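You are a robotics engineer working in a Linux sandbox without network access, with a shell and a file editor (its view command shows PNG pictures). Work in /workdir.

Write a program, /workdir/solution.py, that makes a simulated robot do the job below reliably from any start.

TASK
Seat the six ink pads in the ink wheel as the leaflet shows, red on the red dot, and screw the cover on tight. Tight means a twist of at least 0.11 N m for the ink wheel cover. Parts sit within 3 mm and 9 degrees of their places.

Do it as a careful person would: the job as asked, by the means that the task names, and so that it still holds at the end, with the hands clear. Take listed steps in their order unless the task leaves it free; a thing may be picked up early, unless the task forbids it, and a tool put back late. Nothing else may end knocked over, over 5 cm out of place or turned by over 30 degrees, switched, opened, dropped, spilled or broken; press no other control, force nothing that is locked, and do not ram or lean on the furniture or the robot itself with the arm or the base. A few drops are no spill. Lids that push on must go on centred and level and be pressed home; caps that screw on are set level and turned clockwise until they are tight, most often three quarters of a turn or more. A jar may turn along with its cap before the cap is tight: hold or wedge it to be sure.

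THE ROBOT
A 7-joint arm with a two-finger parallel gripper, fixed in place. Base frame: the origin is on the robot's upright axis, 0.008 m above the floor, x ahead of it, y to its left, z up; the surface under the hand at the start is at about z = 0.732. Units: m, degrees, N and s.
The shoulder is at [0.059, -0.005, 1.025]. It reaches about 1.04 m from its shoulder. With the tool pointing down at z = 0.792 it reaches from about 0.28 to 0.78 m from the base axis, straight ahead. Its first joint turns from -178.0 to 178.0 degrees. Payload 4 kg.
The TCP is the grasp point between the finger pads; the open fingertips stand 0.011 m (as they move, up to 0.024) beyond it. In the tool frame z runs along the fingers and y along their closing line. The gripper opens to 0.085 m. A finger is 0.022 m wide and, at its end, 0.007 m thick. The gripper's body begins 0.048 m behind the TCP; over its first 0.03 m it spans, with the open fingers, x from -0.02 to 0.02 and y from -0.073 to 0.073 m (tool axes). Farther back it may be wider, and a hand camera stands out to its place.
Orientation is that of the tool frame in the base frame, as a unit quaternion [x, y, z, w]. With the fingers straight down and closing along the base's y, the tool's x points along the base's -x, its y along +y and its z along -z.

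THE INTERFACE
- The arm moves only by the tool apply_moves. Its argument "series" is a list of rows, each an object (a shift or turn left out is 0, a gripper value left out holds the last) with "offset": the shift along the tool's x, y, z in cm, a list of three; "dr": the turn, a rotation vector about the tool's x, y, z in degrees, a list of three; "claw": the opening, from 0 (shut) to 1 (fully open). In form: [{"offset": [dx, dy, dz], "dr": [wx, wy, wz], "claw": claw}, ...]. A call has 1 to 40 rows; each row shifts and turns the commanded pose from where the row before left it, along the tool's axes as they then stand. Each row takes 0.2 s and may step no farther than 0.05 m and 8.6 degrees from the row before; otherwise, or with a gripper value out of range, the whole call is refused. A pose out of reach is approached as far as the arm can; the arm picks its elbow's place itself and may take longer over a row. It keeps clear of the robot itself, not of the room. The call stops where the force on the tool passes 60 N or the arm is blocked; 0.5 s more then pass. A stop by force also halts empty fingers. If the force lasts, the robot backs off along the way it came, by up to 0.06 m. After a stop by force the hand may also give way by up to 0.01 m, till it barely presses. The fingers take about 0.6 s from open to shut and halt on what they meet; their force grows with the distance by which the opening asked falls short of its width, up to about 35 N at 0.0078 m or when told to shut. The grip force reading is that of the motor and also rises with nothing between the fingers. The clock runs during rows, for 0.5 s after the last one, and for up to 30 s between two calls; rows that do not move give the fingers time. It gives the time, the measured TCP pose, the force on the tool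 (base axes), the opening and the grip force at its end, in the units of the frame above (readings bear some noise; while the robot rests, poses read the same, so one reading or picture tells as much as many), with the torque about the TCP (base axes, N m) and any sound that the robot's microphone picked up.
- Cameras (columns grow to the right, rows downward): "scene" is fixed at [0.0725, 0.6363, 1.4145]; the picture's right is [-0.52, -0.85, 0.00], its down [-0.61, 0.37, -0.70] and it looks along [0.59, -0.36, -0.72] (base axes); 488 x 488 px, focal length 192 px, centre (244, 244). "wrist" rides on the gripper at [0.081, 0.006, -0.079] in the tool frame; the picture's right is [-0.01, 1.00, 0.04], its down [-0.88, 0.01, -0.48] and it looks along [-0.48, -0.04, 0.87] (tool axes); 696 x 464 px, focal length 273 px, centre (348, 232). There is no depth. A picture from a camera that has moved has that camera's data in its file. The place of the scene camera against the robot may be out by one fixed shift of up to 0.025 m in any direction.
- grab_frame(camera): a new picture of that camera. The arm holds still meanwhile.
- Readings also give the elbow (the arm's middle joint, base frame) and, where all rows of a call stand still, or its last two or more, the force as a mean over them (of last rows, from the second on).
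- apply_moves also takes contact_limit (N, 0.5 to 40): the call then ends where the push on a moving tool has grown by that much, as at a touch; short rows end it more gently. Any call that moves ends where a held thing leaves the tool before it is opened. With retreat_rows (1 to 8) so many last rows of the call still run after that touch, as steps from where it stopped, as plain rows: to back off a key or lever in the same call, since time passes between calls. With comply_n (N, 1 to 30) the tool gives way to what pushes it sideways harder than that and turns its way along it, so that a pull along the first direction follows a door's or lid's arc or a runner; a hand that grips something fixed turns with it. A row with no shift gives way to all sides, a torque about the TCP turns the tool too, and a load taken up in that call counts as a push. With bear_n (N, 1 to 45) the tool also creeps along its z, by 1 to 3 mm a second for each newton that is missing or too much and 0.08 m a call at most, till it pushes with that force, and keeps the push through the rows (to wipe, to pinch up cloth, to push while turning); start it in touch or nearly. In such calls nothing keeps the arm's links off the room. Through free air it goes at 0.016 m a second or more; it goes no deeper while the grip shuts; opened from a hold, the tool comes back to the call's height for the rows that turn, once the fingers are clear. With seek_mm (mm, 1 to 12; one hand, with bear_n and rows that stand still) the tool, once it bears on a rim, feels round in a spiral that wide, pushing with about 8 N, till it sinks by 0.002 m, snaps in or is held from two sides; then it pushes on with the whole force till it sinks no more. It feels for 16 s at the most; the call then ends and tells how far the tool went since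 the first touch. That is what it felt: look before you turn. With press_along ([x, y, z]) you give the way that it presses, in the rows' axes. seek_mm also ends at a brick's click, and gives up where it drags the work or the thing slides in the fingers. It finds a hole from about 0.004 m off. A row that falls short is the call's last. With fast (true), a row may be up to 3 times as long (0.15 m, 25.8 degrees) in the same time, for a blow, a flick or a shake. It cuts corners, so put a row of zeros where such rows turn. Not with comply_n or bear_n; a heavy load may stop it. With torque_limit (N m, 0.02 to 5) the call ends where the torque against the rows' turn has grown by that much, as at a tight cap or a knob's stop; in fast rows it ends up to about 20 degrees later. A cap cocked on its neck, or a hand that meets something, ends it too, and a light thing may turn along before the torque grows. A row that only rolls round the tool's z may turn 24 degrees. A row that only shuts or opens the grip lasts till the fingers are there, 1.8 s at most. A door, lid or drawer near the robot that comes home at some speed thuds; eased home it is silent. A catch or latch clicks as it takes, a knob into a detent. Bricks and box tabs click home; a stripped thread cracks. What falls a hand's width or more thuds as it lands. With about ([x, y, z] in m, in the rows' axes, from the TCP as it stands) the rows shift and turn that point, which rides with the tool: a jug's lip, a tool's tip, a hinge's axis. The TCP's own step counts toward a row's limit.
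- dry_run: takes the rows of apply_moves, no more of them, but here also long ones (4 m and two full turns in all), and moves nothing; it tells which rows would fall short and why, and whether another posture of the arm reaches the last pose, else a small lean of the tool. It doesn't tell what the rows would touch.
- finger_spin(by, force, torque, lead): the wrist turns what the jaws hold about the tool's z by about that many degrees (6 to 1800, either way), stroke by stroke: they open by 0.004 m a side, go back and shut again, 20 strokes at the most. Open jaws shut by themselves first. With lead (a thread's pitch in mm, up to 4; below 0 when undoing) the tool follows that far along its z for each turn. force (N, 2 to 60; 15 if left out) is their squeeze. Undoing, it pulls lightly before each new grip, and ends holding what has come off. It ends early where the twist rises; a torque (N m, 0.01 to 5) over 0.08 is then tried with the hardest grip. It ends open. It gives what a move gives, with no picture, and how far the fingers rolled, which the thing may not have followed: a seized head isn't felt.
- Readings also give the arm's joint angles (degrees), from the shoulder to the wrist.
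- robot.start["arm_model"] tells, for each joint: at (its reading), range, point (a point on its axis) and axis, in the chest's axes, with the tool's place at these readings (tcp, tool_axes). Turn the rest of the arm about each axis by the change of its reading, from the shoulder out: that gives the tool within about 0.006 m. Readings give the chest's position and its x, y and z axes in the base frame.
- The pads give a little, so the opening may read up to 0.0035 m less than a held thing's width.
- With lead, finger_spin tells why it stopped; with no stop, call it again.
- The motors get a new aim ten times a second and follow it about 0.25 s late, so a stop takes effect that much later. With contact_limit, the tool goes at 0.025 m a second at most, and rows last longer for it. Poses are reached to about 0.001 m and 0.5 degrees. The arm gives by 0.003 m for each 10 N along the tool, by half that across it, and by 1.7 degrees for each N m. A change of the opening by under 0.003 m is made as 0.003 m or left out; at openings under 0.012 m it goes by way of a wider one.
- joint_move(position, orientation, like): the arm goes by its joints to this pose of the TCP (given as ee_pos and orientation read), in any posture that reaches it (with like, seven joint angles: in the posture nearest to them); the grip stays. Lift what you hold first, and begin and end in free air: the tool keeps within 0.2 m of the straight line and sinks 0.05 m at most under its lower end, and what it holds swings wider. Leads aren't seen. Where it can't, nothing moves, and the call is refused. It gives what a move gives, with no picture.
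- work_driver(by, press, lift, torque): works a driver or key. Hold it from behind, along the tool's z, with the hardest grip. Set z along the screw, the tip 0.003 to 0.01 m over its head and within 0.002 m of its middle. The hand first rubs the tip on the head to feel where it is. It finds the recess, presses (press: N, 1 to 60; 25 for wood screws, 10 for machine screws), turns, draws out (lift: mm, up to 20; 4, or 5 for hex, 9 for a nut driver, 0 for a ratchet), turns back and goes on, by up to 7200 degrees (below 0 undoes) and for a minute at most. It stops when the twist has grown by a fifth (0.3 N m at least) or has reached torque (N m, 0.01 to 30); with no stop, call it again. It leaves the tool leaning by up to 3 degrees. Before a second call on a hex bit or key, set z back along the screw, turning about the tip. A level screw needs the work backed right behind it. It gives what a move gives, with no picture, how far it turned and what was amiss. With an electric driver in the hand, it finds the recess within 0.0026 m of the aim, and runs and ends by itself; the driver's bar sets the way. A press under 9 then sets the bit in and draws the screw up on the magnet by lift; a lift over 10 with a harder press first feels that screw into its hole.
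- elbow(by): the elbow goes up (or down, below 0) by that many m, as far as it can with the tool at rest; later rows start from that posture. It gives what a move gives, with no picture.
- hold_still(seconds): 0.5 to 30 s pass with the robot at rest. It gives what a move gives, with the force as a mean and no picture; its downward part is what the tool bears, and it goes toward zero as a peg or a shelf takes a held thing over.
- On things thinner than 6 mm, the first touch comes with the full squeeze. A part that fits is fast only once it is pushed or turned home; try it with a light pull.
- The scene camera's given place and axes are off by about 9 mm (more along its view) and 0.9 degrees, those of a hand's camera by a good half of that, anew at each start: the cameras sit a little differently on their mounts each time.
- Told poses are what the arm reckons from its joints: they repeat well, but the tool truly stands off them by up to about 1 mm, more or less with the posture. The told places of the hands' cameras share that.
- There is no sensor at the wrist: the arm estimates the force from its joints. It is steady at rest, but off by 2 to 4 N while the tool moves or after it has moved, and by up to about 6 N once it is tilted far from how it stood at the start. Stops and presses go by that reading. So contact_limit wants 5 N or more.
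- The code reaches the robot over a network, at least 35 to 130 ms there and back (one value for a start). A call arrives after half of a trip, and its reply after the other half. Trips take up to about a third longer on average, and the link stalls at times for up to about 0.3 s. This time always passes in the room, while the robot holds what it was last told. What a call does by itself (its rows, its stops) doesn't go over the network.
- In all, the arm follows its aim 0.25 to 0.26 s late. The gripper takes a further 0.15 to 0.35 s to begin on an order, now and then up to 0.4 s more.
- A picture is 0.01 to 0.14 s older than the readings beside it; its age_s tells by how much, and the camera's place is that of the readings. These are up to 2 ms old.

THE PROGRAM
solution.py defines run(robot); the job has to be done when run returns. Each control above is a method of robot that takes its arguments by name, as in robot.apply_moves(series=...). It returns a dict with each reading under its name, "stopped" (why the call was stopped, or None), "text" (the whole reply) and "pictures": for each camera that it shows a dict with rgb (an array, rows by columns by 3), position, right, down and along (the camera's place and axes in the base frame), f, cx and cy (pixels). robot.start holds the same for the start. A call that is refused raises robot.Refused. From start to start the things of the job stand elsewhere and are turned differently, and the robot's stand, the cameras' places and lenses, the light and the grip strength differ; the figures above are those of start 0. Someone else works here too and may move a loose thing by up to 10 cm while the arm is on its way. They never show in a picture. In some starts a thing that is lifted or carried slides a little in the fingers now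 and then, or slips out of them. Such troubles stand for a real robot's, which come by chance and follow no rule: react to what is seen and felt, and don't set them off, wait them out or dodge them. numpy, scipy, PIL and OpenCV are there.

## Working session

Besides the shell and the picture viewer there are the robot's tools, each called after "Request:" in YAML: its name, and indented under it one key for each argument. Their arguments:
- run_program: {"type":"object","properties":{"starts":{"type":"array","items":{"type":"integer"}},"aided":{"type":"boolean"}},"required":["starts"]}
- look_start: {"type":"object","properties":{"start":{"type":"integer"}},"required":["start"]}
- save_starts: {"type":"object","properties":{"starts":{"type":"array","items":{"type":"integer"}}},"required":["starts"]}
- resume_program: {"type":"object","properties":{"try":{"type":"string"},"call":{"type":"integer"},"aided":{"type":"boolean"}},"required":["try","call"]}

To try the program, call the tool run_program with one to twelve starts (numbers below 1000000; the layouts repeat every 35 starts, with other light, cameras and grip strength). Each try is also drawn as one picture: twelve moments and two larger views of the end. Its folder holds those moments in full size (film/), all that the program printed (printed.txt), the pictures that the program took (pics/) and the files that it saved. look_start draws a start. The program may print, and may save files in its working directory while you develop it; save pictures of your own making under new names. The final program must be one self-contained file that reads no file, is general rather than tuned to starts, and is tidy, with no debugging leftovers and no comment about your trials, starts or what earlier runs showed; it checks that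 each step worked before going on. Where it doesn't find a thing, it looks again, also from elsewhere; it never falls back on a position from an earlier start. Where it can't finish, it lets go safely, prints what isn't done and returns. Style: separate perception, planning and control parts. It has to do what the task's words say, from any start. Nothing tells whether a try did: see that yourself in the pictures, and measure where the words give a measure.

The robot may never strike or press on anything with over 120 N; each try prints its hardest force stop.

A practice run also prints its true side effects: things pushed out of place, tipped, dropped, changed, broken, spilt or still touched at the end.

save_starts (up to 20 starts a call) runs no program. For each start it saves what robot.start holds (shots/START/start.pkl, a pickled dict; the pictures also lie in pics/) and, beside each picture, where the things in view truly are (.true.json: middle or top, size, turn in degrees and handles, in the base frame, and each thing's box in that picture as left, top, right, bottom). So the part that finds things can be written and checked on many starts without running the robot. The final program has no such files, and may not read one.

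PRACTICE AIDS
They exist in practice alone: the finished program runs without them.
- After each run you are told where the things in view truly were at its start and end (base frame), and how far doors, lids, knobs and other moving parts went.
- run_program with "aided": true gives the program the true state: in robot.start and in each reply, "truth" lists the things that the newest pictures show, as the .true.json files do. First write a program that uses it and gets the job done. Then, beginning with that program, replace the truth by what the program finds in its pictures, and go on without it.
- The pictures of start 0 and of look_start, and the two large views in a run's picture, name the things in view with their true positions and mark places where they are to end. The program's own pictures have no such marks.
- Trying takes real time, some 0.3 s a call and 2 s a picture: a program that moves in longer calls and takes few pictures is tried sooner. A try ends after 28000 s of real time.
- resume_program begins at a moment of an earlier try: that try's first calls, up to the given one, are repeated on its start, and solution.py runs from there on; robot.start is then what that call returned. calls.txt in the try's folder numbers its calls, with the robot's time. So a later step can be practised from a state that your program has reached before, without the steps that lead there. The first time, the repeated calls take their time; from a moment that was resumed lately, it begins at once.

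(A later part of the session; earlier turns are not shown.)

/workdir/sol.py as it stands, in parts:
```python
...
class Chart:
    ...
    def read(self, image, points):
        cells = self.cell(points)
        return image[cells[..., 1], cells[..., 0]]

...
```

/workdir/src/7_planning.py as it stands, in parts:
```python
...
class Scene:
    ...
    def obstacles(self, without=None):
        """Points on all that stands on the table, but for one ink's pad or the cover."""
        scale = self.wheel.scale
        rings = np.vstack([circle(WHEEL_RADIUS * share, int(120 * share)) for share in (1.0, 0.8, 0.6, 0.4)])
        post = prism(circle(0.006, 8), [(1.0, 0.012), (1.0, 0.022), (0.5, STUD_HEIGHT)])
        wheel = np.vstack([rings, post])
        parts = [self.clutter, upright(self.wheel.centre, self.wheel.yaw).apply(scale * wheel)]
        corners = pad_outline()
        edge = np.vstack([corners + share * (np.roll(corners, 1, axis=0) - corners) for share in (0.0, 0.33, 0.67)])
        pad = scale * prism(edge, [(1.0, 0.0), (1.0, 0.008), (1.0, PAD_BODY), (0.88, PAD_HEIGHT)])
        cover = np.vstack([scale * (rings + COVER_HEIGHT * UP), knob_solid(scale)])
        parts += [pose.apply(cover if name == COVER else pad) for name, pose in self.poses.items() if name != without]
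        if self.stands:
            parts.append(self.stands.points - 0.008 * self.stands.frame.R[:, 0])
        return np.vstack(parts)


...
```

```bash
cd /workdir && cat src/3_wheel.py src/4_table.py
```

```text
# ---- the wheel ----------------------------------------------------------------------

def spot_wheel(view, z):
    """Places, best first with their scores, where a view shows a pale disc on dark ground."""
    chart = Chart((0.0, 0.0, z), 1.0, 0.005)
    rgb, shown = chart.draw(view)
    shown = shown.astype(np.float32)
    paleness = np.log(rgb.min(axis=2) + 10.0) * shown
    offsets = Chart((0.0, 0.0, 0.0), 0.13, chart.step).points
    radius = np.linalg.norm(offsets, axis=2)
    sector = np.floor(np.arctan2(offsets[..., 1], offsets[..., 0]) / np.pi * 4) % 8

    def mean_over(cells):
        kernel = cells.astype(np.float32) / cells.sum()
        share = cv2.filter2D(shown, -1, kernel)
        return np.where(share > 0.4, cv2.filter2D(paleness, -1, kernel) / (share + 1e-6), np.nan)

    contrasts = [mean_over((sector == k) & (radius > 0.03) & (radius < 0.078))
                 - mean_over((sector == k) & (radius > 0.095) & (radius < 0.118))
                 for k in range(8)]
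    score = np.sort(np.nan_to_num(contrasts), axis=0)[:6].mean(axis=0)
    distance = np.linalg.norm(chart.points[..., :2], axis=2)
    score[(distance < 0.3) | (distance > 0.9)] = 0.0
    return [(value, chart.point(cell)) for value, cell in peaks(score, 30, 0.25, 2)]


def fit_circle(points, radius=None):
    """Middle and radius of the level circle through most of the points, and their misses."""
    xy = points[:, :2]
    best, rng = None, np.random.default_rng(0)
    for _ in range(60):
        three = xy[rng.choice(len(xy), 3, replace=False)]
        terms = np.linalg.lstsq(np.c_[2 * three, np.ones(3)], (three ** 2).sum(axis=1), rcond=None)[0]
        distances = np.linalg.norm(xy - terms[:2], axis=1)
        size = radius or np.linalg.norm(three[0] - terms[:2])
        cost = np.minimum(abs(distances - size), 0.002).sum()
        if best is None or cost < best[0]:
            best = cost, np.r_[terms[:2], size]

    def misses(x):
        return np.linalg.norm(xy - x[:2], axis=1) - (radius or x[2])

    x = least_squares(misses, best[1], loss="cauchy", f_scale=0.0004, x_scale=0.001).x
    return at_height(x, points[0, 2]), radius or x[2], misses(x)


def trace_rim(view, centre, radius, search):
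    """Pixels, with their outward normals, where the plate's pale top ends against the ground."""
    spokes = direction(np.arange(0.0, 360.0, 2.0))
    spokes = spokes[spokes @ (view.camera.p - centre) < radius]
    guess = view.project(centre + radius * spokes)
    outward = view.project(centre + (radius + 0.001) * spokes) - guess
    pixels_per_metre = 1000.0 * np.linalg.norm(outward, axis=1)
    outward = unit(outward)
    span = np.maximum(search * pixels_per_metre, 2.5)
    steps = np.arange(-span.max() - 5.0, span.max() + 5.0, 0.5)
    lines = guess[:, None] + steps[:, None] * outward[:, None]
    paleness = view.sample(lines).min(axis=2)
    shown = ndimage.minimum_filter1d(view.shows(lines), 19, axis=1)
    fall = ndimage.correlate1d(np.log(paleness + 10.0), np.r_[[1 / 8] * 8, 0.0, [-1 / 8] * 8], axis=1)
    fall = fall * shown * (abs(steps) <= span[:, None])
    rough = steps[fall.argmax(axis=1)]
    slope = np.maximum(-np.gradient(paleness, axis=1), 0.0) ** 2 * (abs(steps - rough[:, None]) <= 2.5)
    exact = slope @ steps / (slope.sum(axis=1) + 1e-9)
    good = fall.max(axis=1) > max(0.15, 0.4 * np.percentile(fall.max(axis=1), 80))
    return (guess + exact[:, None] * outward)[good], outward[good]


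@dataclass
class Rim:
    """The wheel's outline in one view, as a circle on an assumed plane and as pixels."""
    centre: np.ndarray
    radius: float
    pixels: np.ndarray
    outward: np.ndarray


def find_rim(view, centre, radius, search):
    for span in (search, 0.002):
        pixels, outward = trace_rim(view, centre, radius, span)
        if len(pixels) < 40:
            return None
        centre, radius, misses = fit_circle(view.on_plane(pixels, centre[2]))
        if not 0.7 < radius / WHEEL_RADIUS < 1.4:
            return None
    good = abs(misses) < 0.0015
    return Rim(centre, radius, pixels[good], outward[good]) if good.sum() >= 40 else None


def find_dot(view, rim):
    """The red dot's middle on the rim's plane, or None."""
    scale = rim.radius / WHEEL_RADIUS
    chart = Chart(rim.centre, rim.radius, 0.0005)
    rgb, shown = chart.draw(view)
    band = abs(level_distance(chart.points, rim.centre) - POCKET_DISTANCE * scale) < 0.016
    redness = (rgb[..., 0] - rgb[..., 1]) / (rgb[..., 0] + 10.0)
    count, _, stats, middles = cv2.connectedComponentsWithStats(np.uint8((redness > 0.35) & band & shown))
    area = np.pi * (DOT_RADIUS * scale / chart.step) ** 2
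    dots = [chart.point(middles[k]) for k in range(1, count) if 0.65 < stats[k, 4] / area < 1.3]
    return dots[0] if len(dots) == 1 else None


def white_balance(sightings):
    """Gains that make the wheel's plate grey."""
    samples = []
    for view, rim, _ in sightings:
        chart = Chart(rim.centre, 0.65 * rim.radius, 0.002)
        samples.append(view.sample(view.project(chart.points), view.raw).reshape(-1, 3))
    samples = np.vstack(samples).astype(float)
    samples = samples[(samples.max(axis=1) < 245) & (samples.min(axis=1) > 40)]
    cast = np.median(samples / samples.mean(axis=1, keepdims=True), axis=0)
    return tuple(cast.max() / cast)


def calibrate(sightings, plate_z=None):
    """Solve for the hand camera's errors and the wheel from (view, rim, dot pixel) triples.

    plate_z is the plate's height as found by touch. Returns the calibration, the wheel
    and the misfit of the worst view in millimetres.
    """
    view, rim, dot = sightings[0]
    yaw = bearing(view.on_plane(dot, rim.centre[2]) - rim.centre)
    first = np.r_[np.zeros(6), 1000 * rim.centre, yaw, 100 * rim.radius / WHEEL_RADIUS, 0.0]

    def wheel_of(x):
        return Wheel(x[6:9] / 1000, x[9], x[10] / 100)

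    def misfits(x):
        wheel, glare = wheel_of(x), x[11]
        z = wheel.centre[2]
        for view, rim, dot in sightings:
            camera = view.told.nudged(x[:6])
            edge = view.on_plane(rim.pixels - glare * rim.outward, z, camera)
            yield (1000 * (level_distance(edge, wheel.centre) - wheel.radius),
                   1000 * (view.on_plane(dot, z, camera) - wheel.seat(0).p)[:2])

    def residuals(x):
        touch = 0.0 if plate_z is None else 10.0 * (x[8] - 1000 * plate_z)
        parts = [np.r_[np.sign(edge) * 0.3 * np.sqrt(2 * np.hypot(1, edge / 0.3) - 2), 4 * dot]
                 for edge, dot in misfits(x)]
        return np.concatenate(parts + [x[:3] / 4, x[3:6] / 0.5, [x[11] / 0.5, touch]])

    x = least_squares(residuals, first).x
    worst = max(max(np.percentile(abs(edge), 80), np.linalg.norm(dot)) for edge, dot in misfits(x))
    return Calibration(tuple(x[:6]), white_balance(sightings)), wheel_of(x), worst


def pocket_walls():
    """Points just inside, on top of and just outside the six pockets' walls, in the wheel's frame."""
    corners = pad_outline()
    sides = np.roll(corners, -1, axis=0) - corners
    wall = np.array([[corner + share * side + gap * unit(np.cross(side, UP)) for gap in (0.0012, 0.003, 0.0048)]
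                     for corner, side in zip(corners, sides)
                     for share in np.linspace(0.2, 0.8, int(np.linalg.norm(side) / 0.003))])
    return np.vstack([Wheel(UP * POCKET_WALL, 0.0, 1.0).seat(slot).apply(wall) for slot in range(6)])


def refind_wheel(view, wheel, search):
    """The wheel's place by its rim and pockets, within `search` of where it was; None if it's gone."""
    centre = wheel.centre
    for span in (search, 0.002):
        pixels, _ = trace_rim(view, centre, wheel.radius, span)
        if len(pixels) < 25:
            return None
        centre, _, misses = fit_circle(view.on_plane(pixels, centre[2]), wheel.radius)
    if (abs(misses) < 0.0006).sum() < max(25, 0.6 * len(misses)):
        return None
    walls, dark = wheel.scale * pocket_walls(), darkness(view.rgb)

    def match(yaw):
        pixels = view.project(upright(centre, yaw).apply(walls))
        ridge = (view.sample(pixels, dark) @ (0.5, -1.0, 0.5))[view.shows(pixels).all(axis=1)]
        return np.clip(ridge, -0.3, 0.3).sum()

    yaw = max(wheel.yaw + np.arange(-30.0, 30.0, 0.25), key=match)
    return replace(wheel, centre=centre, yaw=yaw)


# ---- the leaflet --------------------------------------------------------------------

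def blobs(mask, least, most):
    """The connected regions with an area in this range: label image, labels and middles."""
    count, labels, stats, middles = cv2.connectedComponentsWithStats(np.uint8(mask), connectivity=4)
    chosen = [k for k in range(1, count) if least <= stats[k, 4] <= most]
    return labels, chosen, middles[chosen]


def opened(mask, size):
    return cv2.morphologyEx(np.uint8(mask), cv2.MORPH_OPEN, np.ones((size, size), np.uint8))


def read_leaflet(view):
    """The inks, clockwise from red, in the leaflet's drawing from above; None if it isn't seen.

    That drawing is the one whose six petals stand evenly round the black knob.
    """
    rgb = cv2.GaussianBlur(view.rgb, (0, 0), 0.8)
    tints, brightness = tint(rgb), rgb.max(axis=2)
    labels, chosen, petals = blobs(opened((abs(tints) > 0.21) & view.free, 3), 25, 6000)
    surround = cv2.morphologyEx(brightness, cv2.MORPH_CLOSE, np.ones((41, 41), np.uint8))
    _, _, knobs = blobs(opened((brightness < 0.55 * surround) & (abs(tints) < 0.21) & view.free, 3), 15, 2000)
    hexagon = np.vstack([direction(np.arange(0.0, 360.0, 60.0))[:, :2], [0.0, 0.0]])
    for knob in knobs if len(petals) >= 6 else ():
        offsets = petals - knob
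        ring = sorted(np.argsort(np.linalg.norm(offsets, axis=1))[:6], key=lambda k: bearing(offsets[k]))
        drawn = np.vstack([petals[ring], knob])
        warp = cv2.findHomography(drawn, hexagon)[0]
        if warp is None or abs(cv2.perspectiveTransform(drawn[None], warp)[0] - hexagon).max() > 0.1:
            continue
        misses = hue_misses([tints[labels == chosen[k]].mean() for k in ring]).T
        places, inks = linear_sum_assignment(misses ** 2)
        if misses[places, inks].max() < 25:
            return tuple(list(HUES)[ink] for ink in np.roll(inks, -inks.argmin()))
    return None


@dataclass
class Stands:
    """The leaflets' sloping stands: a frame that faces them, and their feet, strip by strip."""
    frame: Pose
    front: np.ndarray
    STRIPS = 0.012 * np.arange(-90, 91)

    @cached_property
    def points(self):
        return self.frame.apply([(foot + rise / STAND_SLOPE + inside, across, rise)
                                 for foot, across in zip(self.front, self.STRIPS) if foot < 0.5
                                 for rise in np.arange(0.0, 0.29, 0.012) for inside in (0.0, 0.04)])

    def room_before(self, point):
        """How far a point on the table lies in front of the stands."""
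        depth, across, _ = self.frame.local(point)
        return np.interp(across, self.STRIPS, self.front) - depth


def find_stands(views, wheel):
    """The stands, from where most views show paper at the table's level; None if none do."""
    chart = Chart(at_height(wheel.centre, wheel.table_z + 0.006), 0.7, 0.004)
    pale, seen = np.zeros((2, chart.size, chart.size))
    ring = wheel.centre + 0.93 * wheel.radius * direction(np.arange(0.0, 360.0, 5.0))[None]
    for view in views:
        rim = view.project(ring)
        if view.shows(rim).sum() > 20:
            white = np.median(view.sample(rim).min(axis=2)[view.shows(rim)])
            rgb, shown = chart.draw(view)
            pale += shown & (rgb.min(axis=2) > 0.62 * white) & (abs(tint(rgb)) < 0.09)
            seen += shown
    offsets = chart.points - wheel.centre
    behind = offsets @ direction(bearing(wheel.centre)) > -0.15
    paper = opened((pale >= 2) & (pale >= 0.7 * seen) & behind & (level_distance(offsets, (0, 0)) > 0.115), 3)
    labels, chosen, _ = blobs(paper, 80, np.inf)
    feet = offsets[np.isin(labels, chosen)]
    if len(feet) == 0:
        return None
    ways = direction(bearing(wheel.centre) + np.arange(-60.0, 61.0))
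    near = feet[np.argsort(level_distance(feet, (0, 0)))[:2500]]
    way = ways[np.percentile(near @ ways.T, 1, axis=0).argmax()]
    frame = upright(at_height(wheel.centre, wheel.table_z), bearing(way))
    depth, across, _ = (feet @ frame.R).T
    front = np.full(len(Stands.STRIPS), 1.0)
    np.minimum.at(front, np.searchsorted(Stands.STRIPS, across - 0.006), depth)
    return Stands(frame, ndimage.grey_opening(front, size=7))


# ---- things on the table ------------------------------------------------------------

def spot(views, chart, feature, contrast):
    """Small patches whose feature stands out all round, best first, as (score, place, feature)."""
    kernel = np.float32(chart.disc(0.009))
    kernel /= kernel.sum()
    reach = int(round(0.032 / chart.step))
    shifts = reach + np.rint(reach * direction(np.arange(0.0, 360.0, 30.0))[:, :2]).astype(int)
    scores, values, weights = 0.0, 0.0, 1e-9
    for view in views:
        rgb, shown = chart.draw(view)
        image = feature(rgb).astype(np.complex64)
        patch = cv2.filter2D(image.real, -1, kernel) + 1j * cv2.filter2D(image.imag, -1, kernel)
        patch[cv2.filter2D(np.float32(shown), -1, kernel) < 0.99] = np.nan
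        ground = np.pad(patch, reach, constant_values=np.nan)
        contrasts = np.sort([contrast(patch, ground[y:y + chart.size, x:x + chart.size]) for x, y in shifts], axis=0)
        weight = np.isfinite(contrasts[6]) * view.detail(chart.points)
        scores += weight * np.nan_to_num(contrasts[:3].mean(axis=0))
        values += weight * np.nan_to_num(patch)
        weights += weight
    values /= weights
    return [(score, chart.point(cell), values[cell[::-1]])
            for score, cell in peaks(scores / weights, 0.026 / chart.step, 0.1, 24)]


def spot_inks(views, chart):
    return spot(views, chart, tint, lambda patch, ground: np.minimum(abs(patch - ground), abs(patch) - 0.1))


def spot_dark(views, chart):
    return spot(views, chart, darkness, lambda patch, ground: (patch - ground).real)


def find_clutter(views, place, wheel, pads):
    """Points on whatever stands on the other kit's blue board near this place, pads aside."""
    chart = Chart(at_height(place, wheel.mat_z + 0.002), 0.14, 0.002)
    blue, seen = np.zeros((2, chart.size, chart.size))
    for view in views:
        rgb, shown = chart.draw(view)
        covered = view.silhouette([pad.apply(1.1 * pad_solid(wheel.scale)) for pad in pads], Pose())
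        shown &= view.sample(view.project(chart.points), covered) == 0
        tints = tint(cv2.blur(rgb, (2, 2)))
        blue += shown & (abs(tints) > 0.18) & (abs(wrap(np.angle(tints, deg=True) - BOARD_HUE)) < 25)
        seen += shown
    labels, chosen, _ = blobs(opened(blue > 0.5 * seen, 5), 300, np.inf)
    if not chosen:
        return np.zeros((0, 3))
    board = np.zeros(blue.shape, np.uint8)
    cv2.fillConvexPoly(board, cv2.convexHull(cv2.findNonZero(np.uint8(np.isin(labels, chosen)))), 1)
    feet = chart.points[opened(board & (blue < 0.12 * seen), 4) > 0]
    return np.vstack([feet[k::4] + UP * rise for k, rise in enumerate(np.linspace(0.004, CLUTTER_HEIGHT, 4))])
```

```bash
cd /workdir && cat src/5_fit.py src/6_kinematics.py; cat build.sh dev/rec.py dev/trace.py data.py truth.py
```

```text
# ---- fitting a solid's outline ------------------------------------------------------

SLIDING = (5, 5, 0.04, 0.001, 0.001, 15)    # the freedom of a thing that lies flat at a known height


def outline(view, solid, pose, count=64):
    """Points of a prism along its outline in a view, and their outward normals.

    Sides that are seen at a glancing angle mirror the ground, so their edges are left out.
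    """
    corners = view.project(pose.apply(solid))
    hull = cv2.convexHull(np.float32(corners), returnPoints=False)[:, 0]
    hull = np.append(hull, hull[0])
    sides = np.diff(corners[hull], axis=0)
    run = np.r_[0.0, np.linalg.norm(sides, axis=1).cumsum()]
    stops = (np.arange(count) + 0.5) / count * run[-1]
    points = np.column_stack([np.interp(stops, run, solid[hull, axis]) for axis in range(3)])
    side = np.searchsorted(run, stops) - 1
    outward = unit(sides[side, ::-1] * (1, -1))
    sight = unit(pose.local(view.camera.p) - points)
    on_near_end = (points[:, 2] - solid[:, 2].mean()) * sight[:, 2] > 0
    chords = np.diff(solid[hull], axis=0)[side]
    facing = abs(np.cross(unit(chords * (1, 1, 0)), sight)[:, 2])
    keep = on_near_end | ((facing > 0.35) & (chords[:, 2] == 0))
    return points[keep], outward[keep]


def find_edges(view, likeness, pixels, outward, span):
    """How far out along each normal the likeness ends (pixels), and how sharply (0 if hidden)."""
    steps = 0.5 * np.arange(-int(2 * span) - 7, int(2 * span) + 8)
    lines = pixels[:, None] + steps[:, None] * outward[:, None]
    fall = ndimage.correlate1d(view.sample(lines, likeness), np.r_[[1 / 6] * 6, 0.0, [-1 / 6] * 6], axis=1)
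    shown = ndimage.minimum_filter1d(view.shows(lines), 7, axis=1)
    best = (fall * shown * (abs(steps) <= span) * (1.0 - 0.3 * (steps / span) ** 2)).argmax(axis=1)
    change = (np.gradient(np.sqrt(view.sample(lines)), axis=1) ** 2).sum(axis=2)
    change = change * np.exp(-0.5 * ((steps - steps[best, None]) / 1.5) ** 2)
    strength = np.maximum(fall[np.arange(len(best)), best], 1e-3) * shown[:, len(steps) // 2]
    return change @ steps / (change.sum(axis=1) + 1e-9), strength


@dataclass
class Fit:
    """A solid's pose, and which share of its visible outline lies on clear edges."""
    pose: Pose
    support: float


def settle(solid, guess, sightings, spans, freedom):
    """Draw a solid's outline onto the edges in (view, likeness) pairs.

    spans: how far to search at each pass (mm); freedom: the expected error of the guess along
    and about its own axes (mm and degrees).
    """
    step = np.zeros(6)
    for span in spans:
        pose = guess.nudged(step)
        probes = [guess.nudged(step + probe) for probe in 0.1 * np.eye(6)]
        slopes, misses, strengths, grains = [], [], [], []
        for view, likeness in sightings:
            points, outward = outline(view, solid, pose)
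            pixels = view.project(pose.apply(points))
            grain = 1000 * view.camera.local(pose.p)[2] / view.f
            miss, strength = find_edges(view, likeness, pixels, outward, max(span / grain, 2.0))
            moved = view.project([probe.apply(points) for probe in probes]) - pixels
            slopes.append(10 * (moved * outward).sum(axis=2).T)
            misses.append(miss)
            strengths.append(strength)
            grains.append(np.full(len(miss), grain))
        slopes, misses, strengths, grains = map(np.concatenate, (slopes, misses, strengths, grains))
        clear, left = np.minimum(strengths / 0.25, 1.0), misses
        prior = 1.0 / np.square(freedom)
        for _ in range(3):
            weighted = slopes.T * clear ** 2 / (1.0 + (left / np.maximum(0.25 * span / grains, 0.5)) ** 2)
            change = np.linalg.solve(weighted @ slopes + np.diag(prior), weighted @ misses - prior * step)
            left = misses - slopes @ change
        step += change
    support = (clear * np.exp(-0.5 * left ** 2)).sum() / max((strengths > 0).sum(), 20)
    return Fit(guess.nudged(step), support)


def best_fit(fits):
    return max(fits, key=lambda fit: fit.support)


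def fit_solid(solid, guesses, sightings, levels):
    """The pose of a solid from rough poses of its middle; it likely lies flat at one of the levels."""
    middle = Pose((solid.min(axis=0) + solid.max(axis=0)) / 2 * UP)
    centred = solid - middle.p
    rough = sorted((settle(centred, guess, sightings, (9, 6, 4, 2), (9, 9, 5, 3, 3, 30)) for guess in guesses),
                   key=lambda fit: -fit.support)
    fit = best_fit(settle(centred, fit.pose, sightings, (4, 3, 2, 1, 1), (5, 5, 5, 15, 15, 15)) for fit in rough[:2])
    heights = np.array(levels) + middle.p[2]
    flat = best_fit(settle(centred, upright(at_height(fit.pose.p, z), fit.pose.yaw), sightings, (3, 2, 1, 1), SLIDING)
                    for z in heights)
    near = fit.pose.tilt < 7 and np.linalg.norm(fit.pose.p - flat.pose.p) < 0.0018
    if near or flat.support > fit.support - 0.09:
        fit = Fit(flat.pose, max(flat.support, fit.support))
    return Fit(fit.pose @ middle.inverse(), fit.support)


def best_views(views, place):
    """Up to four views that show this place whole and best."""
    views = [view for view in views if view.shows(view.project(place + circle(0.018, 8))).all()]
    return sorted(views, key=lambda view: -view.detail(place))[:4]


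def candidates(spotter, views, charts, stands):
    """What a spotter finds before the stands, best first, as (place, feature, views of it)."""
    spots = sorted((found for chart in charts for found in spotter(views, chart)), key=lambda found: -found[0])
    for _, place, feature in spots:
        shown = best_views(views, place)
        if stands.room_before(place) > 0 and len(shown) >= 2:
            yield place, feature, shown


def find_pads(views, charts, wheel, stands):
    """The pads on the charts as (fit, tint)."""
    solid, pads = pad_solid(wheel.scale), []
    for place, colour, shown in itertools.islice(candidates(spot_inks, views, charts, stands), 16 * len(charts)):
        if hue_misses([colour]).min() > 25 or any(level_distance(place, fit.pose.p) < 0.024 for fit, _ in pads):
            continue
        sightings = [(view, inkiness(view.rgb, colour)) for view in shown]
        fit = fit_solid(solid, [upright(place, yaw) for yaw in range(0, 360, 45)], sightings, wheel.levels)
        if fit.support > 0.66 and fit.pose.apply(solid)[:, 2].min() > wheel.table_z - 0.004:
            face = fit.pose.apply(Chart(wheel.scale * PAD_BODY * UP, 0.006, 0.001).points)
            pads.append((fit, np.mean([tint(view.sample(view.project(face))).mean() for view in shown])))
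    return pads


def learn_inks(pads):
    """The tint of each ink under this light, if these pads include all six; otherwise None.

    The light shifts all hues alike, and by as much as red differs from orange.
    """
    if len(pads) < len(HUES):
        return None
    tolerance = np.array([8.0, 8.0, 8.0, 22.0, 14.0, 14.0])[:, None]
    doubt = np.array([10.0 * (1.0 - fit.support) for fit, _ in pads])
    matches = []
    for shift in range(-18, 19, 2):
        misses = hue_misses([colour for _, colour in pads], shift) / tolerance
        costs = misses ** 2 + doubt
        inks, chosen = linear_sum_assignment(costs)
        if misses[inks, chosen].max() < 1.0:
            matches.append((costs[inks, chosen].sum(), list(chosen)))
    return {ink: pads[k][1] for ink, k in zip(HUES, min(matches)[1])} if matches else None


def name_pads(pads, tints):
    """For each ink among these pads, the pose of its best-fitting one."""
    named = {}
    for fit, colour in sorted(pads, key=lambda pad: pad[0].support):
        miss, ink = min((abs(np.angle(colour / known, deg=True)), ink) for ink, known in tints.items())
        if miss < 20 and abs(colour) > 0.6 * abs(tints[ink]):
            named[ink] = fit.pose
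    return named


def find_cover(views, charts, wheel, stands):
    """The clear cover's pose, by its black knob, or None."""
    for place, _, shown in itertools.islice(candidates(spot_dark, views, charts, stands), 6 * len(charts)):
        sightings = [(view, darkness(view.rgb)) for view in shown]
        fit = fit_solid(knob_solid(wheel.scale), [upright(place, yaw) for yaw in (0, 10, 20)], sightings, wheel.levels)
        if fit.support > 0.76:
            return fit.pose
    return None


def fit_held(view, likeness, solid, pose, along, deep, pitch):
    """Refine the pose of a solid between the fingers, where it can only slide and pitch this much."""
    pivot = Pose(pose.apply(solid.mean(axis=0)), view.tool.R)
    fit = settle(pivot.local(pose.apply(solid)), pivot, [(view, likeness)], (5, 3, 2, 1, 1),
                 (along, 0.3, deep, 0.01, pitch, 0.5))
    return Fit(fit.pose @ pivot.inverse() @ pose, fit.support)


# =====================================================================================
# Planning
# =====================================================================================

FINGERS_DOWN = np.diag([-1.0, 1.0, -1.0])


def hand_pose(point, heading, lean=(0.0, 0.0, 0.0)):
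    """Fingers down with the camera looking toward the heading, then leant by a rotation vector."""
    return Pose(point, rotation(lean) @ rotation(UP * heading) @ FINGERS_DOWN)


def heading_and_lean(pose):
    lean = swing(-UP, pose.R[:, 2])
    return bearing(-(rotation(-lean) @ pose.R)[:, 0]), lean


class Kinematics:
    """The arm with its elbow up, in the upright plane through shoulder and wrist."""

    def __init__(self, start):
        model = start["arm_model"]
        chest = Pose(start["chest position"], np.array(start["chest axes"]).T)
        turret, shoulder, elbow, wrist = chest.apply(np.array(model["point"])[[0, 1, 3, 5]])
        self.shoulder = at_height(turret, shoulder[2])
        self.upper = np.linalg.norm(elbow - shoulder)
        self.fore = np.linalg.norm(wrist - elbow)
        self.hand = np.linalg.norm(chest.apply(model["tcp"]) - wrist)

    def azimuth(self, point):
        return bearing(point - self.shoulder)

    def heading(self, point, roll):
        """The heading that the last joint gives at this roll, with the fingers down."""
        return self.azimuth(point) + 180.0 + roll

    def roll(self, pose):
        return wrap(heading_and_lean(pose)[0] - self.heading(pose.p, 0.0))

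    def to_wrist(self, pose):
        return pose.p - self.hand * pose.R[:, 2] - self.shoulder

    def spare_reach(self, pose):
        return self.upper + self.fore - 0.015 - np.linalg.norm(self.to_wrist(pose))

    def joints(self, pose):
        arm = self.to_wrist(pose)
        cosine = (arm @ arm - self.upper ** 2 - self.fore ** 2) / (2 * self.upper * self.fore)
        bend = np.arccos(np.clip(cosine, -1.0, 1.0))
        raised = np.arctan2(self.fore * np.sin(bend), self.upper + self.fore * np.cos(bend))
        turn, pitch, bend = bearing(arm), angle_between(arm, UP) - np.degrees(raised), np.degrees(bend)
        wrist = (rotation(UP * turn) @ rotation((0.0, pitch + bend, 0.0))).T @ pose.R
        return np.array([turn, pitch, 0.0, bend, -bearing(wrist[:, 2]), angle_between(wrist[:, 2], UP),
                         bearing(wrist[2])])

    def comfortable(self, pose):
        """Whether the pose keeps every joint well off its limits and singular places."""
        q = self.joints(pose)
        return self.spare_reach(pose) >= 0 and q[3] < 140 and 12 < q[5] < 110 and abs(q[4]) < 150 and abs(q[6]) < 163

    def within_reach(self, pose, pivot):
        """The pose, leant about the pivot toward the arm as far as the reach demands."""
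        axis = direction(self.azimuth(pivot) - 90.0)
        for lean in range(0, 60):
            turn = rotation(axis * lean)
            leant = Pose(pivot + turn @ (pose.p - pivot), turn @ pose.R)
            if self.spare_reach(leant) >= 0:
                break
        return leant

    def path(self, start, goal, step):
        """Poses on the straight way to the goal; the roll never crosses the last joint's stop."""
        (_, lean0), (_, lean1) = heading_and_lean(start), heading_and_lean(goal)
        roll0, roll1 = self.roll(start), self.roll(goal)

        def between(t):
            point = start.p + t * (goal.p - start.p)
            return hand_pose(point, self.heading(point, roll0 + t * (roll1 - roll0)), lean0 + t * (lean1 - lean0))

        count = max(1, int(np.ceil(np.linalg.norm(goal.p - start.p) / step)), int(abs(roll1 - roll0) / 90) + 1)
        while True:
            poses = [between(t) for t in np.linspace(0.0, 1.0, count + 1)]
            turn = max(np.linalg.norm(rotation_vector(a.R.T @ b.R)) for a, b in zip(poses, poses[1:]))
            if turn <= 8.0:
                return poses[1:]
            count = int(np.ceil(count * turn / 7.9))


#!/bin/bash
# usage: build.sh [dev wrapper files...]
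cd /workdir; cat src/[0-9]*.py > sol.py; cat sol.py "$@" > solution.py

# ---- dev wrapper ----
import pickle as _pk, time as _time
class _Rec:
    def __init__(s,robot):
        s._r=robot; s.start=robot.start; s.Refused=robot.Refused; s.last=robot.start; s.n=0; s.k=0; s.log=open('moves.txt','w'); s.truth=robot.start.get('truth',[]); s.tag=''
    def __getattr__(s,name):
        f=getattr(s._r,name)
        def call(**k):
            import sys
            r=f(**k); s.n+=1
            fr=sys._getframe(1);st=[]
            while fr and fr.f_code.co_name!='run': st.append(fr.f_code.co_name);fr=fr.f_back
            st='<'.join(st)
            if name=='grab_frame':
                s.truth=r.get('truth',[])
                pic=dict(list(r['pictures'].values())[0]); pic['rgb']=cv2.imencode('.png',np.asarray(pic['rgb']))[1]
                _pk.dump({'pic':pic,'cam':k['camera'],'reading':{a:b for a,b in s.last.items() if a not in('pictures','truth')},'truth':r.get('truth'),'call':s.n,'stack':st,'tag':s.tag},open(f'v{s.k:03d}.pkl','wb'))
                print(s.n,'PIC',s.k,st,file=s.log,flush=True); s.k+=1
            else:
                s.last=r
                extra=[l for l in r['text'].split('\n') if not l.startswith(('t:','ee_pos','orient','force','mean force','wrist_t','width','finger_f','joint','elbow','chest'))]
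                print(s.n,name[:6],{a:(len(b) if a=='series' else b) for a,b in k.items() if a not in('position','orientation','like')},'t',r['t'],r['ee_pos'],'F',r['force'],'Tz',r['wrist_torque'][2],'w',r['width'],'q',[int(round(q)) for q in r['joint angles']],' '.join(e[:90] for e in extra),st,file=s.log,flush=True)
            return r
        return call
_run=run
def run(robot):
    import traceback,sys
    np.set_printoptions(precision=2,suppress=True,linewidth=200)
    R=_Rec(robot);G=globals();LOG=open('log.txt','w')
    def log(*a): print(R.n,'v%d'%(R.k-1),*a,file=LOG,flush=True)
    _p=print
    G['print']=lambda *a,**k:(_p(*a,**k),None if 'file' in k else log('>>',*a))
    def hook(cls,name,post,pre=None):
        f=G[name] if cls is None else getattr(cls,name)
        def g(*a,**k):
            if pre: pre(*a,**k)
            r=f(*a,**k)
            try: post(r,*a,**k)
            except Exception: log('HOOK',name,traceback.format_exc()[-200:])
            return r
        if cls is None: G[name]=g
        else: setattr(cls,name,g)
    def rel(a,b):
        d=a.inverse()@b;return np.r_[1000*d.p,rotation_vector(d.R)].round(1)
    def dump(s):
        sc=s.scene;w=sc.wheel;c=s.arm.calibration
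        return ((c.mount_error,c.gains),w.centre,w.yaw,w.scale)
    def truth(sc,name):
        p=sc.poses[name].apply(sc.wheel.scale*np.array((0,0,.0233) if name==COVER else (-.0055,0,.01)))
        T=[t for t in R.truth or [] if t['name']==('ink wheel cover' if name==COVER else 'petal ink pad')]
        if not T: return ''
        t=min(T,key=lambda t:level_distance(t['centre'],p));return 'ERR %s yaw %.0f true tilt %d'%((1000*(p-t['centre'])).round(1),wrap(sc.poses[name].yaw-t['yaw']-90) if name!=COVER else t['yaw'],t['tilt'])
    hook(Scout,'measure_wheel',lambda r,s:(_pk.dump(dump(s),open('cal.pkl','wb')),log('wheel',(1000*s.scene.wheel.centre).round(1),'%.1f %.3f'%(s.scene.wheel.yaw,s.scene.wheel.scale))))
    hook(Scout,'take_stock',lambda r,s:(_pk.dump((s.scene.order,s.scene.tints),open('stock.pkl','wb')),log('stock',s.scene.order,[int(np.angle(t,deg=True)) for t in s.scene.tints.values()])))
    hook(Scout,'locate',lambda r,s,n:log('locate',n,(1000*(s.scene.poses[n].p-s.scene.wheel.mat_z*UP)).round(1),'tilt %.0f'%s.scene.poses[n].tilt,truth(s.scene,n)),lambda s,n:setattr(R,'tag',n))
    hook(Scout,'search',lambda r,s,n:log('SEARCH',n))
    last={}
    hook(None,'settle',lambda r,solid,guess,*a,**k:last.update(fit=r,guess=guess))
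    hook(Scout,'is_there',lambda r,s,n,v,*a,**k:log(' there' if r else ' NOT THERE',n,'%.2f'%last['fit'].support,rel(last['guess'],last['fit'].pose)))
    hook(None,'refind_wheel',lambda r,v,w,s:log(' rim',r and ((1000*(r.centre-w.centre))[:2].round(1),round(float(r.yaw-w.yaw),1))))
    def held(r,view,l,solid,pose,**k):
        piv=Pose(pose.apply(solid.mean(0)),view.tool.R);log('  held','%.2f'%r.support,rel(piv,r.pose@pose.inverse()@piv),'w %.1f'%(1000*view.opening))
        _pk.dump((pose.p,pose.R,r.pose.p,r.pose.R),open('held%03d.pkl'%(R.k-1),'wb'))
    hook(None,'fit_held',held)
    hook(Planner,'transfer',lambda r,s,n,g,src,t:log(' plan','%.1f'%r[0],r[1] and 'head %.0f pitch %.0f cost %.1f roll %.0f->%.0f'%(heading_and_lean(r[1].hold)[0],angle_between(r[1].hold.R[:,2],-UP),r[1].cost,s.kinematics.roll(src@r[1].reach),s.kinematics.roll(r[2]@r[1].hold))))
    hook(Hand,'lower',lambda r,s,t,*a,**k:log(' lower gap %.1f'%(1000*r),rel(t@s.grip.hold,s.arm.pose),s.arm.reading['force']))
    try: _run(R)
    except Exception: G['print']('CRASH',traceback.format_exc()[-700:])
    R.tag='end'
    R.grab_frame(camera='wrist');R.grab_frame(camera='scene')
import glob,pickle,os
from sol import *
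np.set_printoptions(precision=3,suppress=True,linewidth=200)
def load(f,err=Calibration()):
    d=pickle.load(open(f,'rb'));p=dict(d['pic']);p['rgb']=cv2.imdecode(p['rgb'],1);r=d['reading']
    v=View(p,Pose(r['ee_pos'],Rotation.from_quat(r['orientation']).as_matrix()),r['width'],err) if d['cam']=='wrist' else View(p)
    v.truth=d['truth'];v.tag=d['tag'];v.stack=d['stack'];v.file=f;v.call=d['call']
    return v
def run_views(R,sl=slice(None)):
    err,c,yaw,s=pickle.load(open(R+'/cal.pkl','rb'))
    return [load(f,Calibration(*err)) for f in sorted(glob.glob(R+'/v*.pkl'))[sl]],Wheel(c,yaw,s)
def runs(pat): return sorted(glob.glob('runs/'+pat),key=lambda r:(r.split('_')[0],int(r.split('start')[1])))
def things(V,name=None):
    T=[]
    for v in V:
        for t in v.truth or []:
            if (name is None or t['name']==name) and not any(t['name']==u['name'] and level_distance(t['centre'],u['centre'])<.01 for u in T): T.append(t)
    return T
def sheet(ims,cols,out):
    ims=[np.uint8(np.clip(i,0,255)) for i in ims]
    H=max(i.shape[0] for i in ims);W=max(i.shape[1] for i in ims)
    ims=[cv2.copyMakeBorder(i,0,H-i.shape[0],0,W-i.shape[1],0) for i in ims]
    while len(ims)%cols: ims.append(ims[0]*0)
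    cv2.imwrite(out,np.vstack([np.hstack(ims[i:i+cols]) for i in range(0,len(ims),cols)])[...,::-1])
import json,glob
from data import *
def start_things(k):
    T=[]
    for f in sorted(glob.glob(f'shots/{k}/**/*.true.json',recursive=True)):
        d=json.load(open(f))
        for t in (d if isinstance(d,list) else d['things']):
            if 'centre' in t and not any(t['name']==u['name'] and level_distance(t['centre'],u['centre'])<.01 for u in T): T.append(t)
    return T
```

View /workdir/start0/pics/000_wrist.png

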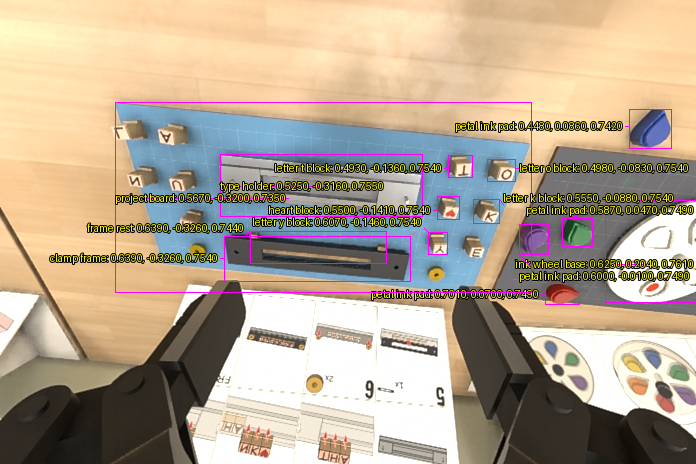

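```bash
cd /workdir && python - <<'E'
import re
p='src/7_planning.py';s=open(p).read()
s=s.replace('''        scale = self.wheel.scale
        rings =''','''        if self.wheel is None:
            return self.clutter
        scale = self.wheel.scale
        rings =''')
open(p,'w').write(s)
E
./build.sh dev/rec.py dev/trace.py; python -c "import sol"
```

```text
(no output)
```

Request:
run_program:
  starts: [0,2,8]
  aided: true

```text
start 0: the program ran to its end; ended at 559 s after 266 calls; force stops 0; side effects: none; picture: runs/013_start0/film.png
truly, at the start (base frame, m): ink wheel base middle [0.625, 0.204, 0.761], turned -95.0 degrees; petal ink pad middle [0.701, 0.07, 0.749], turned -165.0 degrees; petal ink pad middle [0.507, 0.257, 0.749], turned -43.0 degrees; petal ink pad middle [0.448, 0.086, 0.742], turned -82.0 degrees; petal ink pad middle [0.587, 0.047, 0.749], turned -55.0 degrees; petal ink pad middle [0.6, -0.01, 0.749], turned 82.0 degrees; ink wheel cover middle [0.621, 0.403, 0.763], turned 91.0 degrees; type holder middle [0.525, -0.316, 0.755], turned -95.0 degrees; letter t block middle [0.493, -0.136, 0.754], turned -86.0 degrees; heart block middle [0.55, -0.141, 0.754], turned -98.0 degrees; project board middle [0.567, -0.32, 0.735], turned -95.0 degrees; clamp frame middle [0.639, -0.326, 0.754], turned -95.0 degrees; letter y block middle [0.607, -0.146, 0.754], turned -89.0 degrees; letter o block middle [0.498, -0.083, 0.754], turned -91.0 degrees; frame rest middle [0.639, -0.326, 0.744], turned -95.0 degrees; letter k block middle [0.555, -0.088, 0.754], turned -102.0 degrees
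truly, at the end (base frame, m): ink wheel base middle [0.624, 0.204, 0.761], turned -97.0 degrees; petal ink pad middle [0.675, 0.198, 0.761], turned -97.0 degrees; petal ink pad middle [0.645, 0.156, 0.761], turned -157.0 degrees; petal ink pad middle [0.593, 0.162, 0.761], turned 143.0 degrees; petal ink pad middle [0.573, 0.21, 0.761], turned 84.0 degrees; petal ink pad middle [0.604, 0.251, 0.761], turned 23.0 degrees; petal ink pad middle [0.654, 0.245, 0.761], turned -36.0 degrees; ink wheel cover middle [0.624, 0.204, 0.776], turned -177.0 degrees; project board middle [0.619, 0.239, 0.735], turned -95.0 degrees; ink wheel leaflet middle [0.899, 0.213, 0.874], turned -91.0 degrees; letter k block middle [0.555, -0.088, 0.754], turned -102.0 degrees; letter e block middle [0.612, -0.094, 0.754], turned -93.0 degrees; letter o block middle [0.498, -0.083, 0.754], turned -91.0 degrees; heart block middle [0.55, -0.141, 0.754], turned -98.0 degrees; letter t block middle [0.493, -0.136, 0.754], turned -86.0 degrees

start 2: the program ran to its end; ended at 515 s after 243 calls; force stops 0; side effects: none; picture: runs/013_start2/film.png
truly, at the start (base frame, m): ink wheel base middle [0.658, 0.098, 0.766], turned -90.0 degrees; petal ink pad middle [0.619, -0.188, 0.752], turned -175.0 degrees; petal ink pad middle [0.471, 0.108, 0.748], turned -78.0 degrees; petal ink pad middle [0.424, -0.067, 0.748], turned 103.0 degrees; petal ink pad middle [0.668, -0.146, 0.755], turned 3.0 degrees; petal ink pad middle [0.602, -0.031, 0.755], turned 153.0 degrees; ink wheel cover middle [0.685, 0.332, 0.767], turned 131.0 degrees; letter o block middle [0.528, -0.225, 0.761], turned -93.0 degrees; letter k block middle [0.584, -0.232, 0.761], turned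 -104.0 degrees; letter t block middle [0.522, -0.276, 0.761], turned -88.0 degrees; project board middle [0.656, 0.097, 0.742], turned -97.0 degrees; letter e block middle [0.64, -0.238, 0.761], turned -95.0 degrees; heart block middle [0.578, -0.283, 0.761], turned -100.0 degrees; letter y block middle [0.634, -0.29, 0.761], turned -91.0 degrees
truly, at the end (base frame, m): ink wheel base middle [0.658, 0.098, 0.766], turned -105.0 degrees; petal ink pad middle [0.702, 0.086, 0.766], turned -106.0 degrees; petal ink pad middle [0.669, 0.054, 0.766], turned -165.0 degrees; petal ink pad middle [0.626, 0.066, 0.766], turned 135.0 degrees; petal ink pad middle [0.613, 0.11, 0.766], turned 75.0 degrees; petal ink pad middle [0.646, 0.142, 0.766], turned 15.0 degrees; petal ink pad middle [0.691, 0.13, 0.766], turned -44.0 degrees; ink wheel cover middle [0.658, 0.098, 0.779], turned -147.0 degrees; project board middle [0.656, 0.097, 0.742], turned -97.0 degrees; ink wheel leaflet middle [0.919, 0.104, 0.867], turned -102.0 degrees; letter k block middle [0.584, -0.232, 0.761], turned -104.0 degrees; letter e block middle [0.64, -0.238, 0.761], turned -95.0 degrees; letter o block middle [0.528, -0.225, 0.761], turned -93.0 degrees; heart block middle [0.578, -0.283, 0.761], turned -100.0 degrees; letter y block middle [0.634, -0.29, 0.761], turned -91.0 degrees; letter t block middle [0.522, -0.276, 0.761], turned -88.0 degrees

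start 8: the program ran to its end; ended at 549 s after 242 calls; force stops 0; side effects: none; picture: runs/013_start8/film.png
truly, at the start (base frame, m): ink wheel base middle [0.678, 0.222, 0.771], turned -93.0 degrees; petal ink pad middle [0.802, 0.092, 0.752], turned 164.0 degrees; petal ink pad middle [0.721, -0.115, 0.759], turned 118.0 degrees; petal ink pad middle [0.499, 0.036, 0.754], turned -143.0 degrees; petal ink pad middle [0.654, 0.025, 0.759], turned 126.0 degrees; petal ink pad middle [0.751, -0.037, 0.759], turned -148.0 degrees; petal ink pad middle [0.589, -0.033, 0.759], turned 139.0 degrees; ink wheel cover middle [0.746, 0.397, 0.772], turned -94.0 degrees; letter t block middle [0.532, -0.181, 0.764], turned -84.0 degrees; letter o block middle [0.536, -0.127, 0.764], turned -89.0 degrees; heart block middle [0.591, -0.184, 0.764], turned -96.0 degrees; letter k block middle [0.594, -0.131, 0.764], turned -100.0 degrees; letter y block middle [0.649, -0.188, 0.764], turned -87.0 degrees; letter e block middle [0.652, -0.134, 0.764], turned -91.0 degrees; type holder middle [0.57, -0.363, 0.766], turned -93.0 degrees; project board middle [0.614, -0.366, 0.745], turned -93.0 degrees
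truly, at the end (base frame, m): ink wheel base middle [0.678, 0.221, 0.771], turned -93.0 degrees; petal ink pad middle [0.727, 0.219, 0.771], turned -93.0 degrees; petal ink pad middle [0.7, 0.177, 0.771], turned -153.0 degrees; petal ink pad middle [0.65, 0.18, 0.771], turned 146.0 degrees; petal ink pad middle [0.628, 0.224, 0.771], turned 86.0 degrees; petal ink pad middle [0.656, 0.266, 0.771], turned 27.0 degrees; petal ink pad middle [0.705, 0.263, 0.771], turned -34.0 degrees; ink wheel cover middle [0.678, 0.221, 0.785], turned -175.0 degrees; project board middle [0.665, 0.206, 0.745], turned -97.0 degrees; ink wheel leaflet middle [0.951, 0.147, 0.872], turned -95.0 degrees; letter e block middle [0.652, -0.134, 0.764], turned -91.0 degrees; letter k block middle [0.594, -0.131, 0.764], turned -100.0 degrees; letter o block middle [0.536, -0.127, 0.764], turned -89.0 degrees
```

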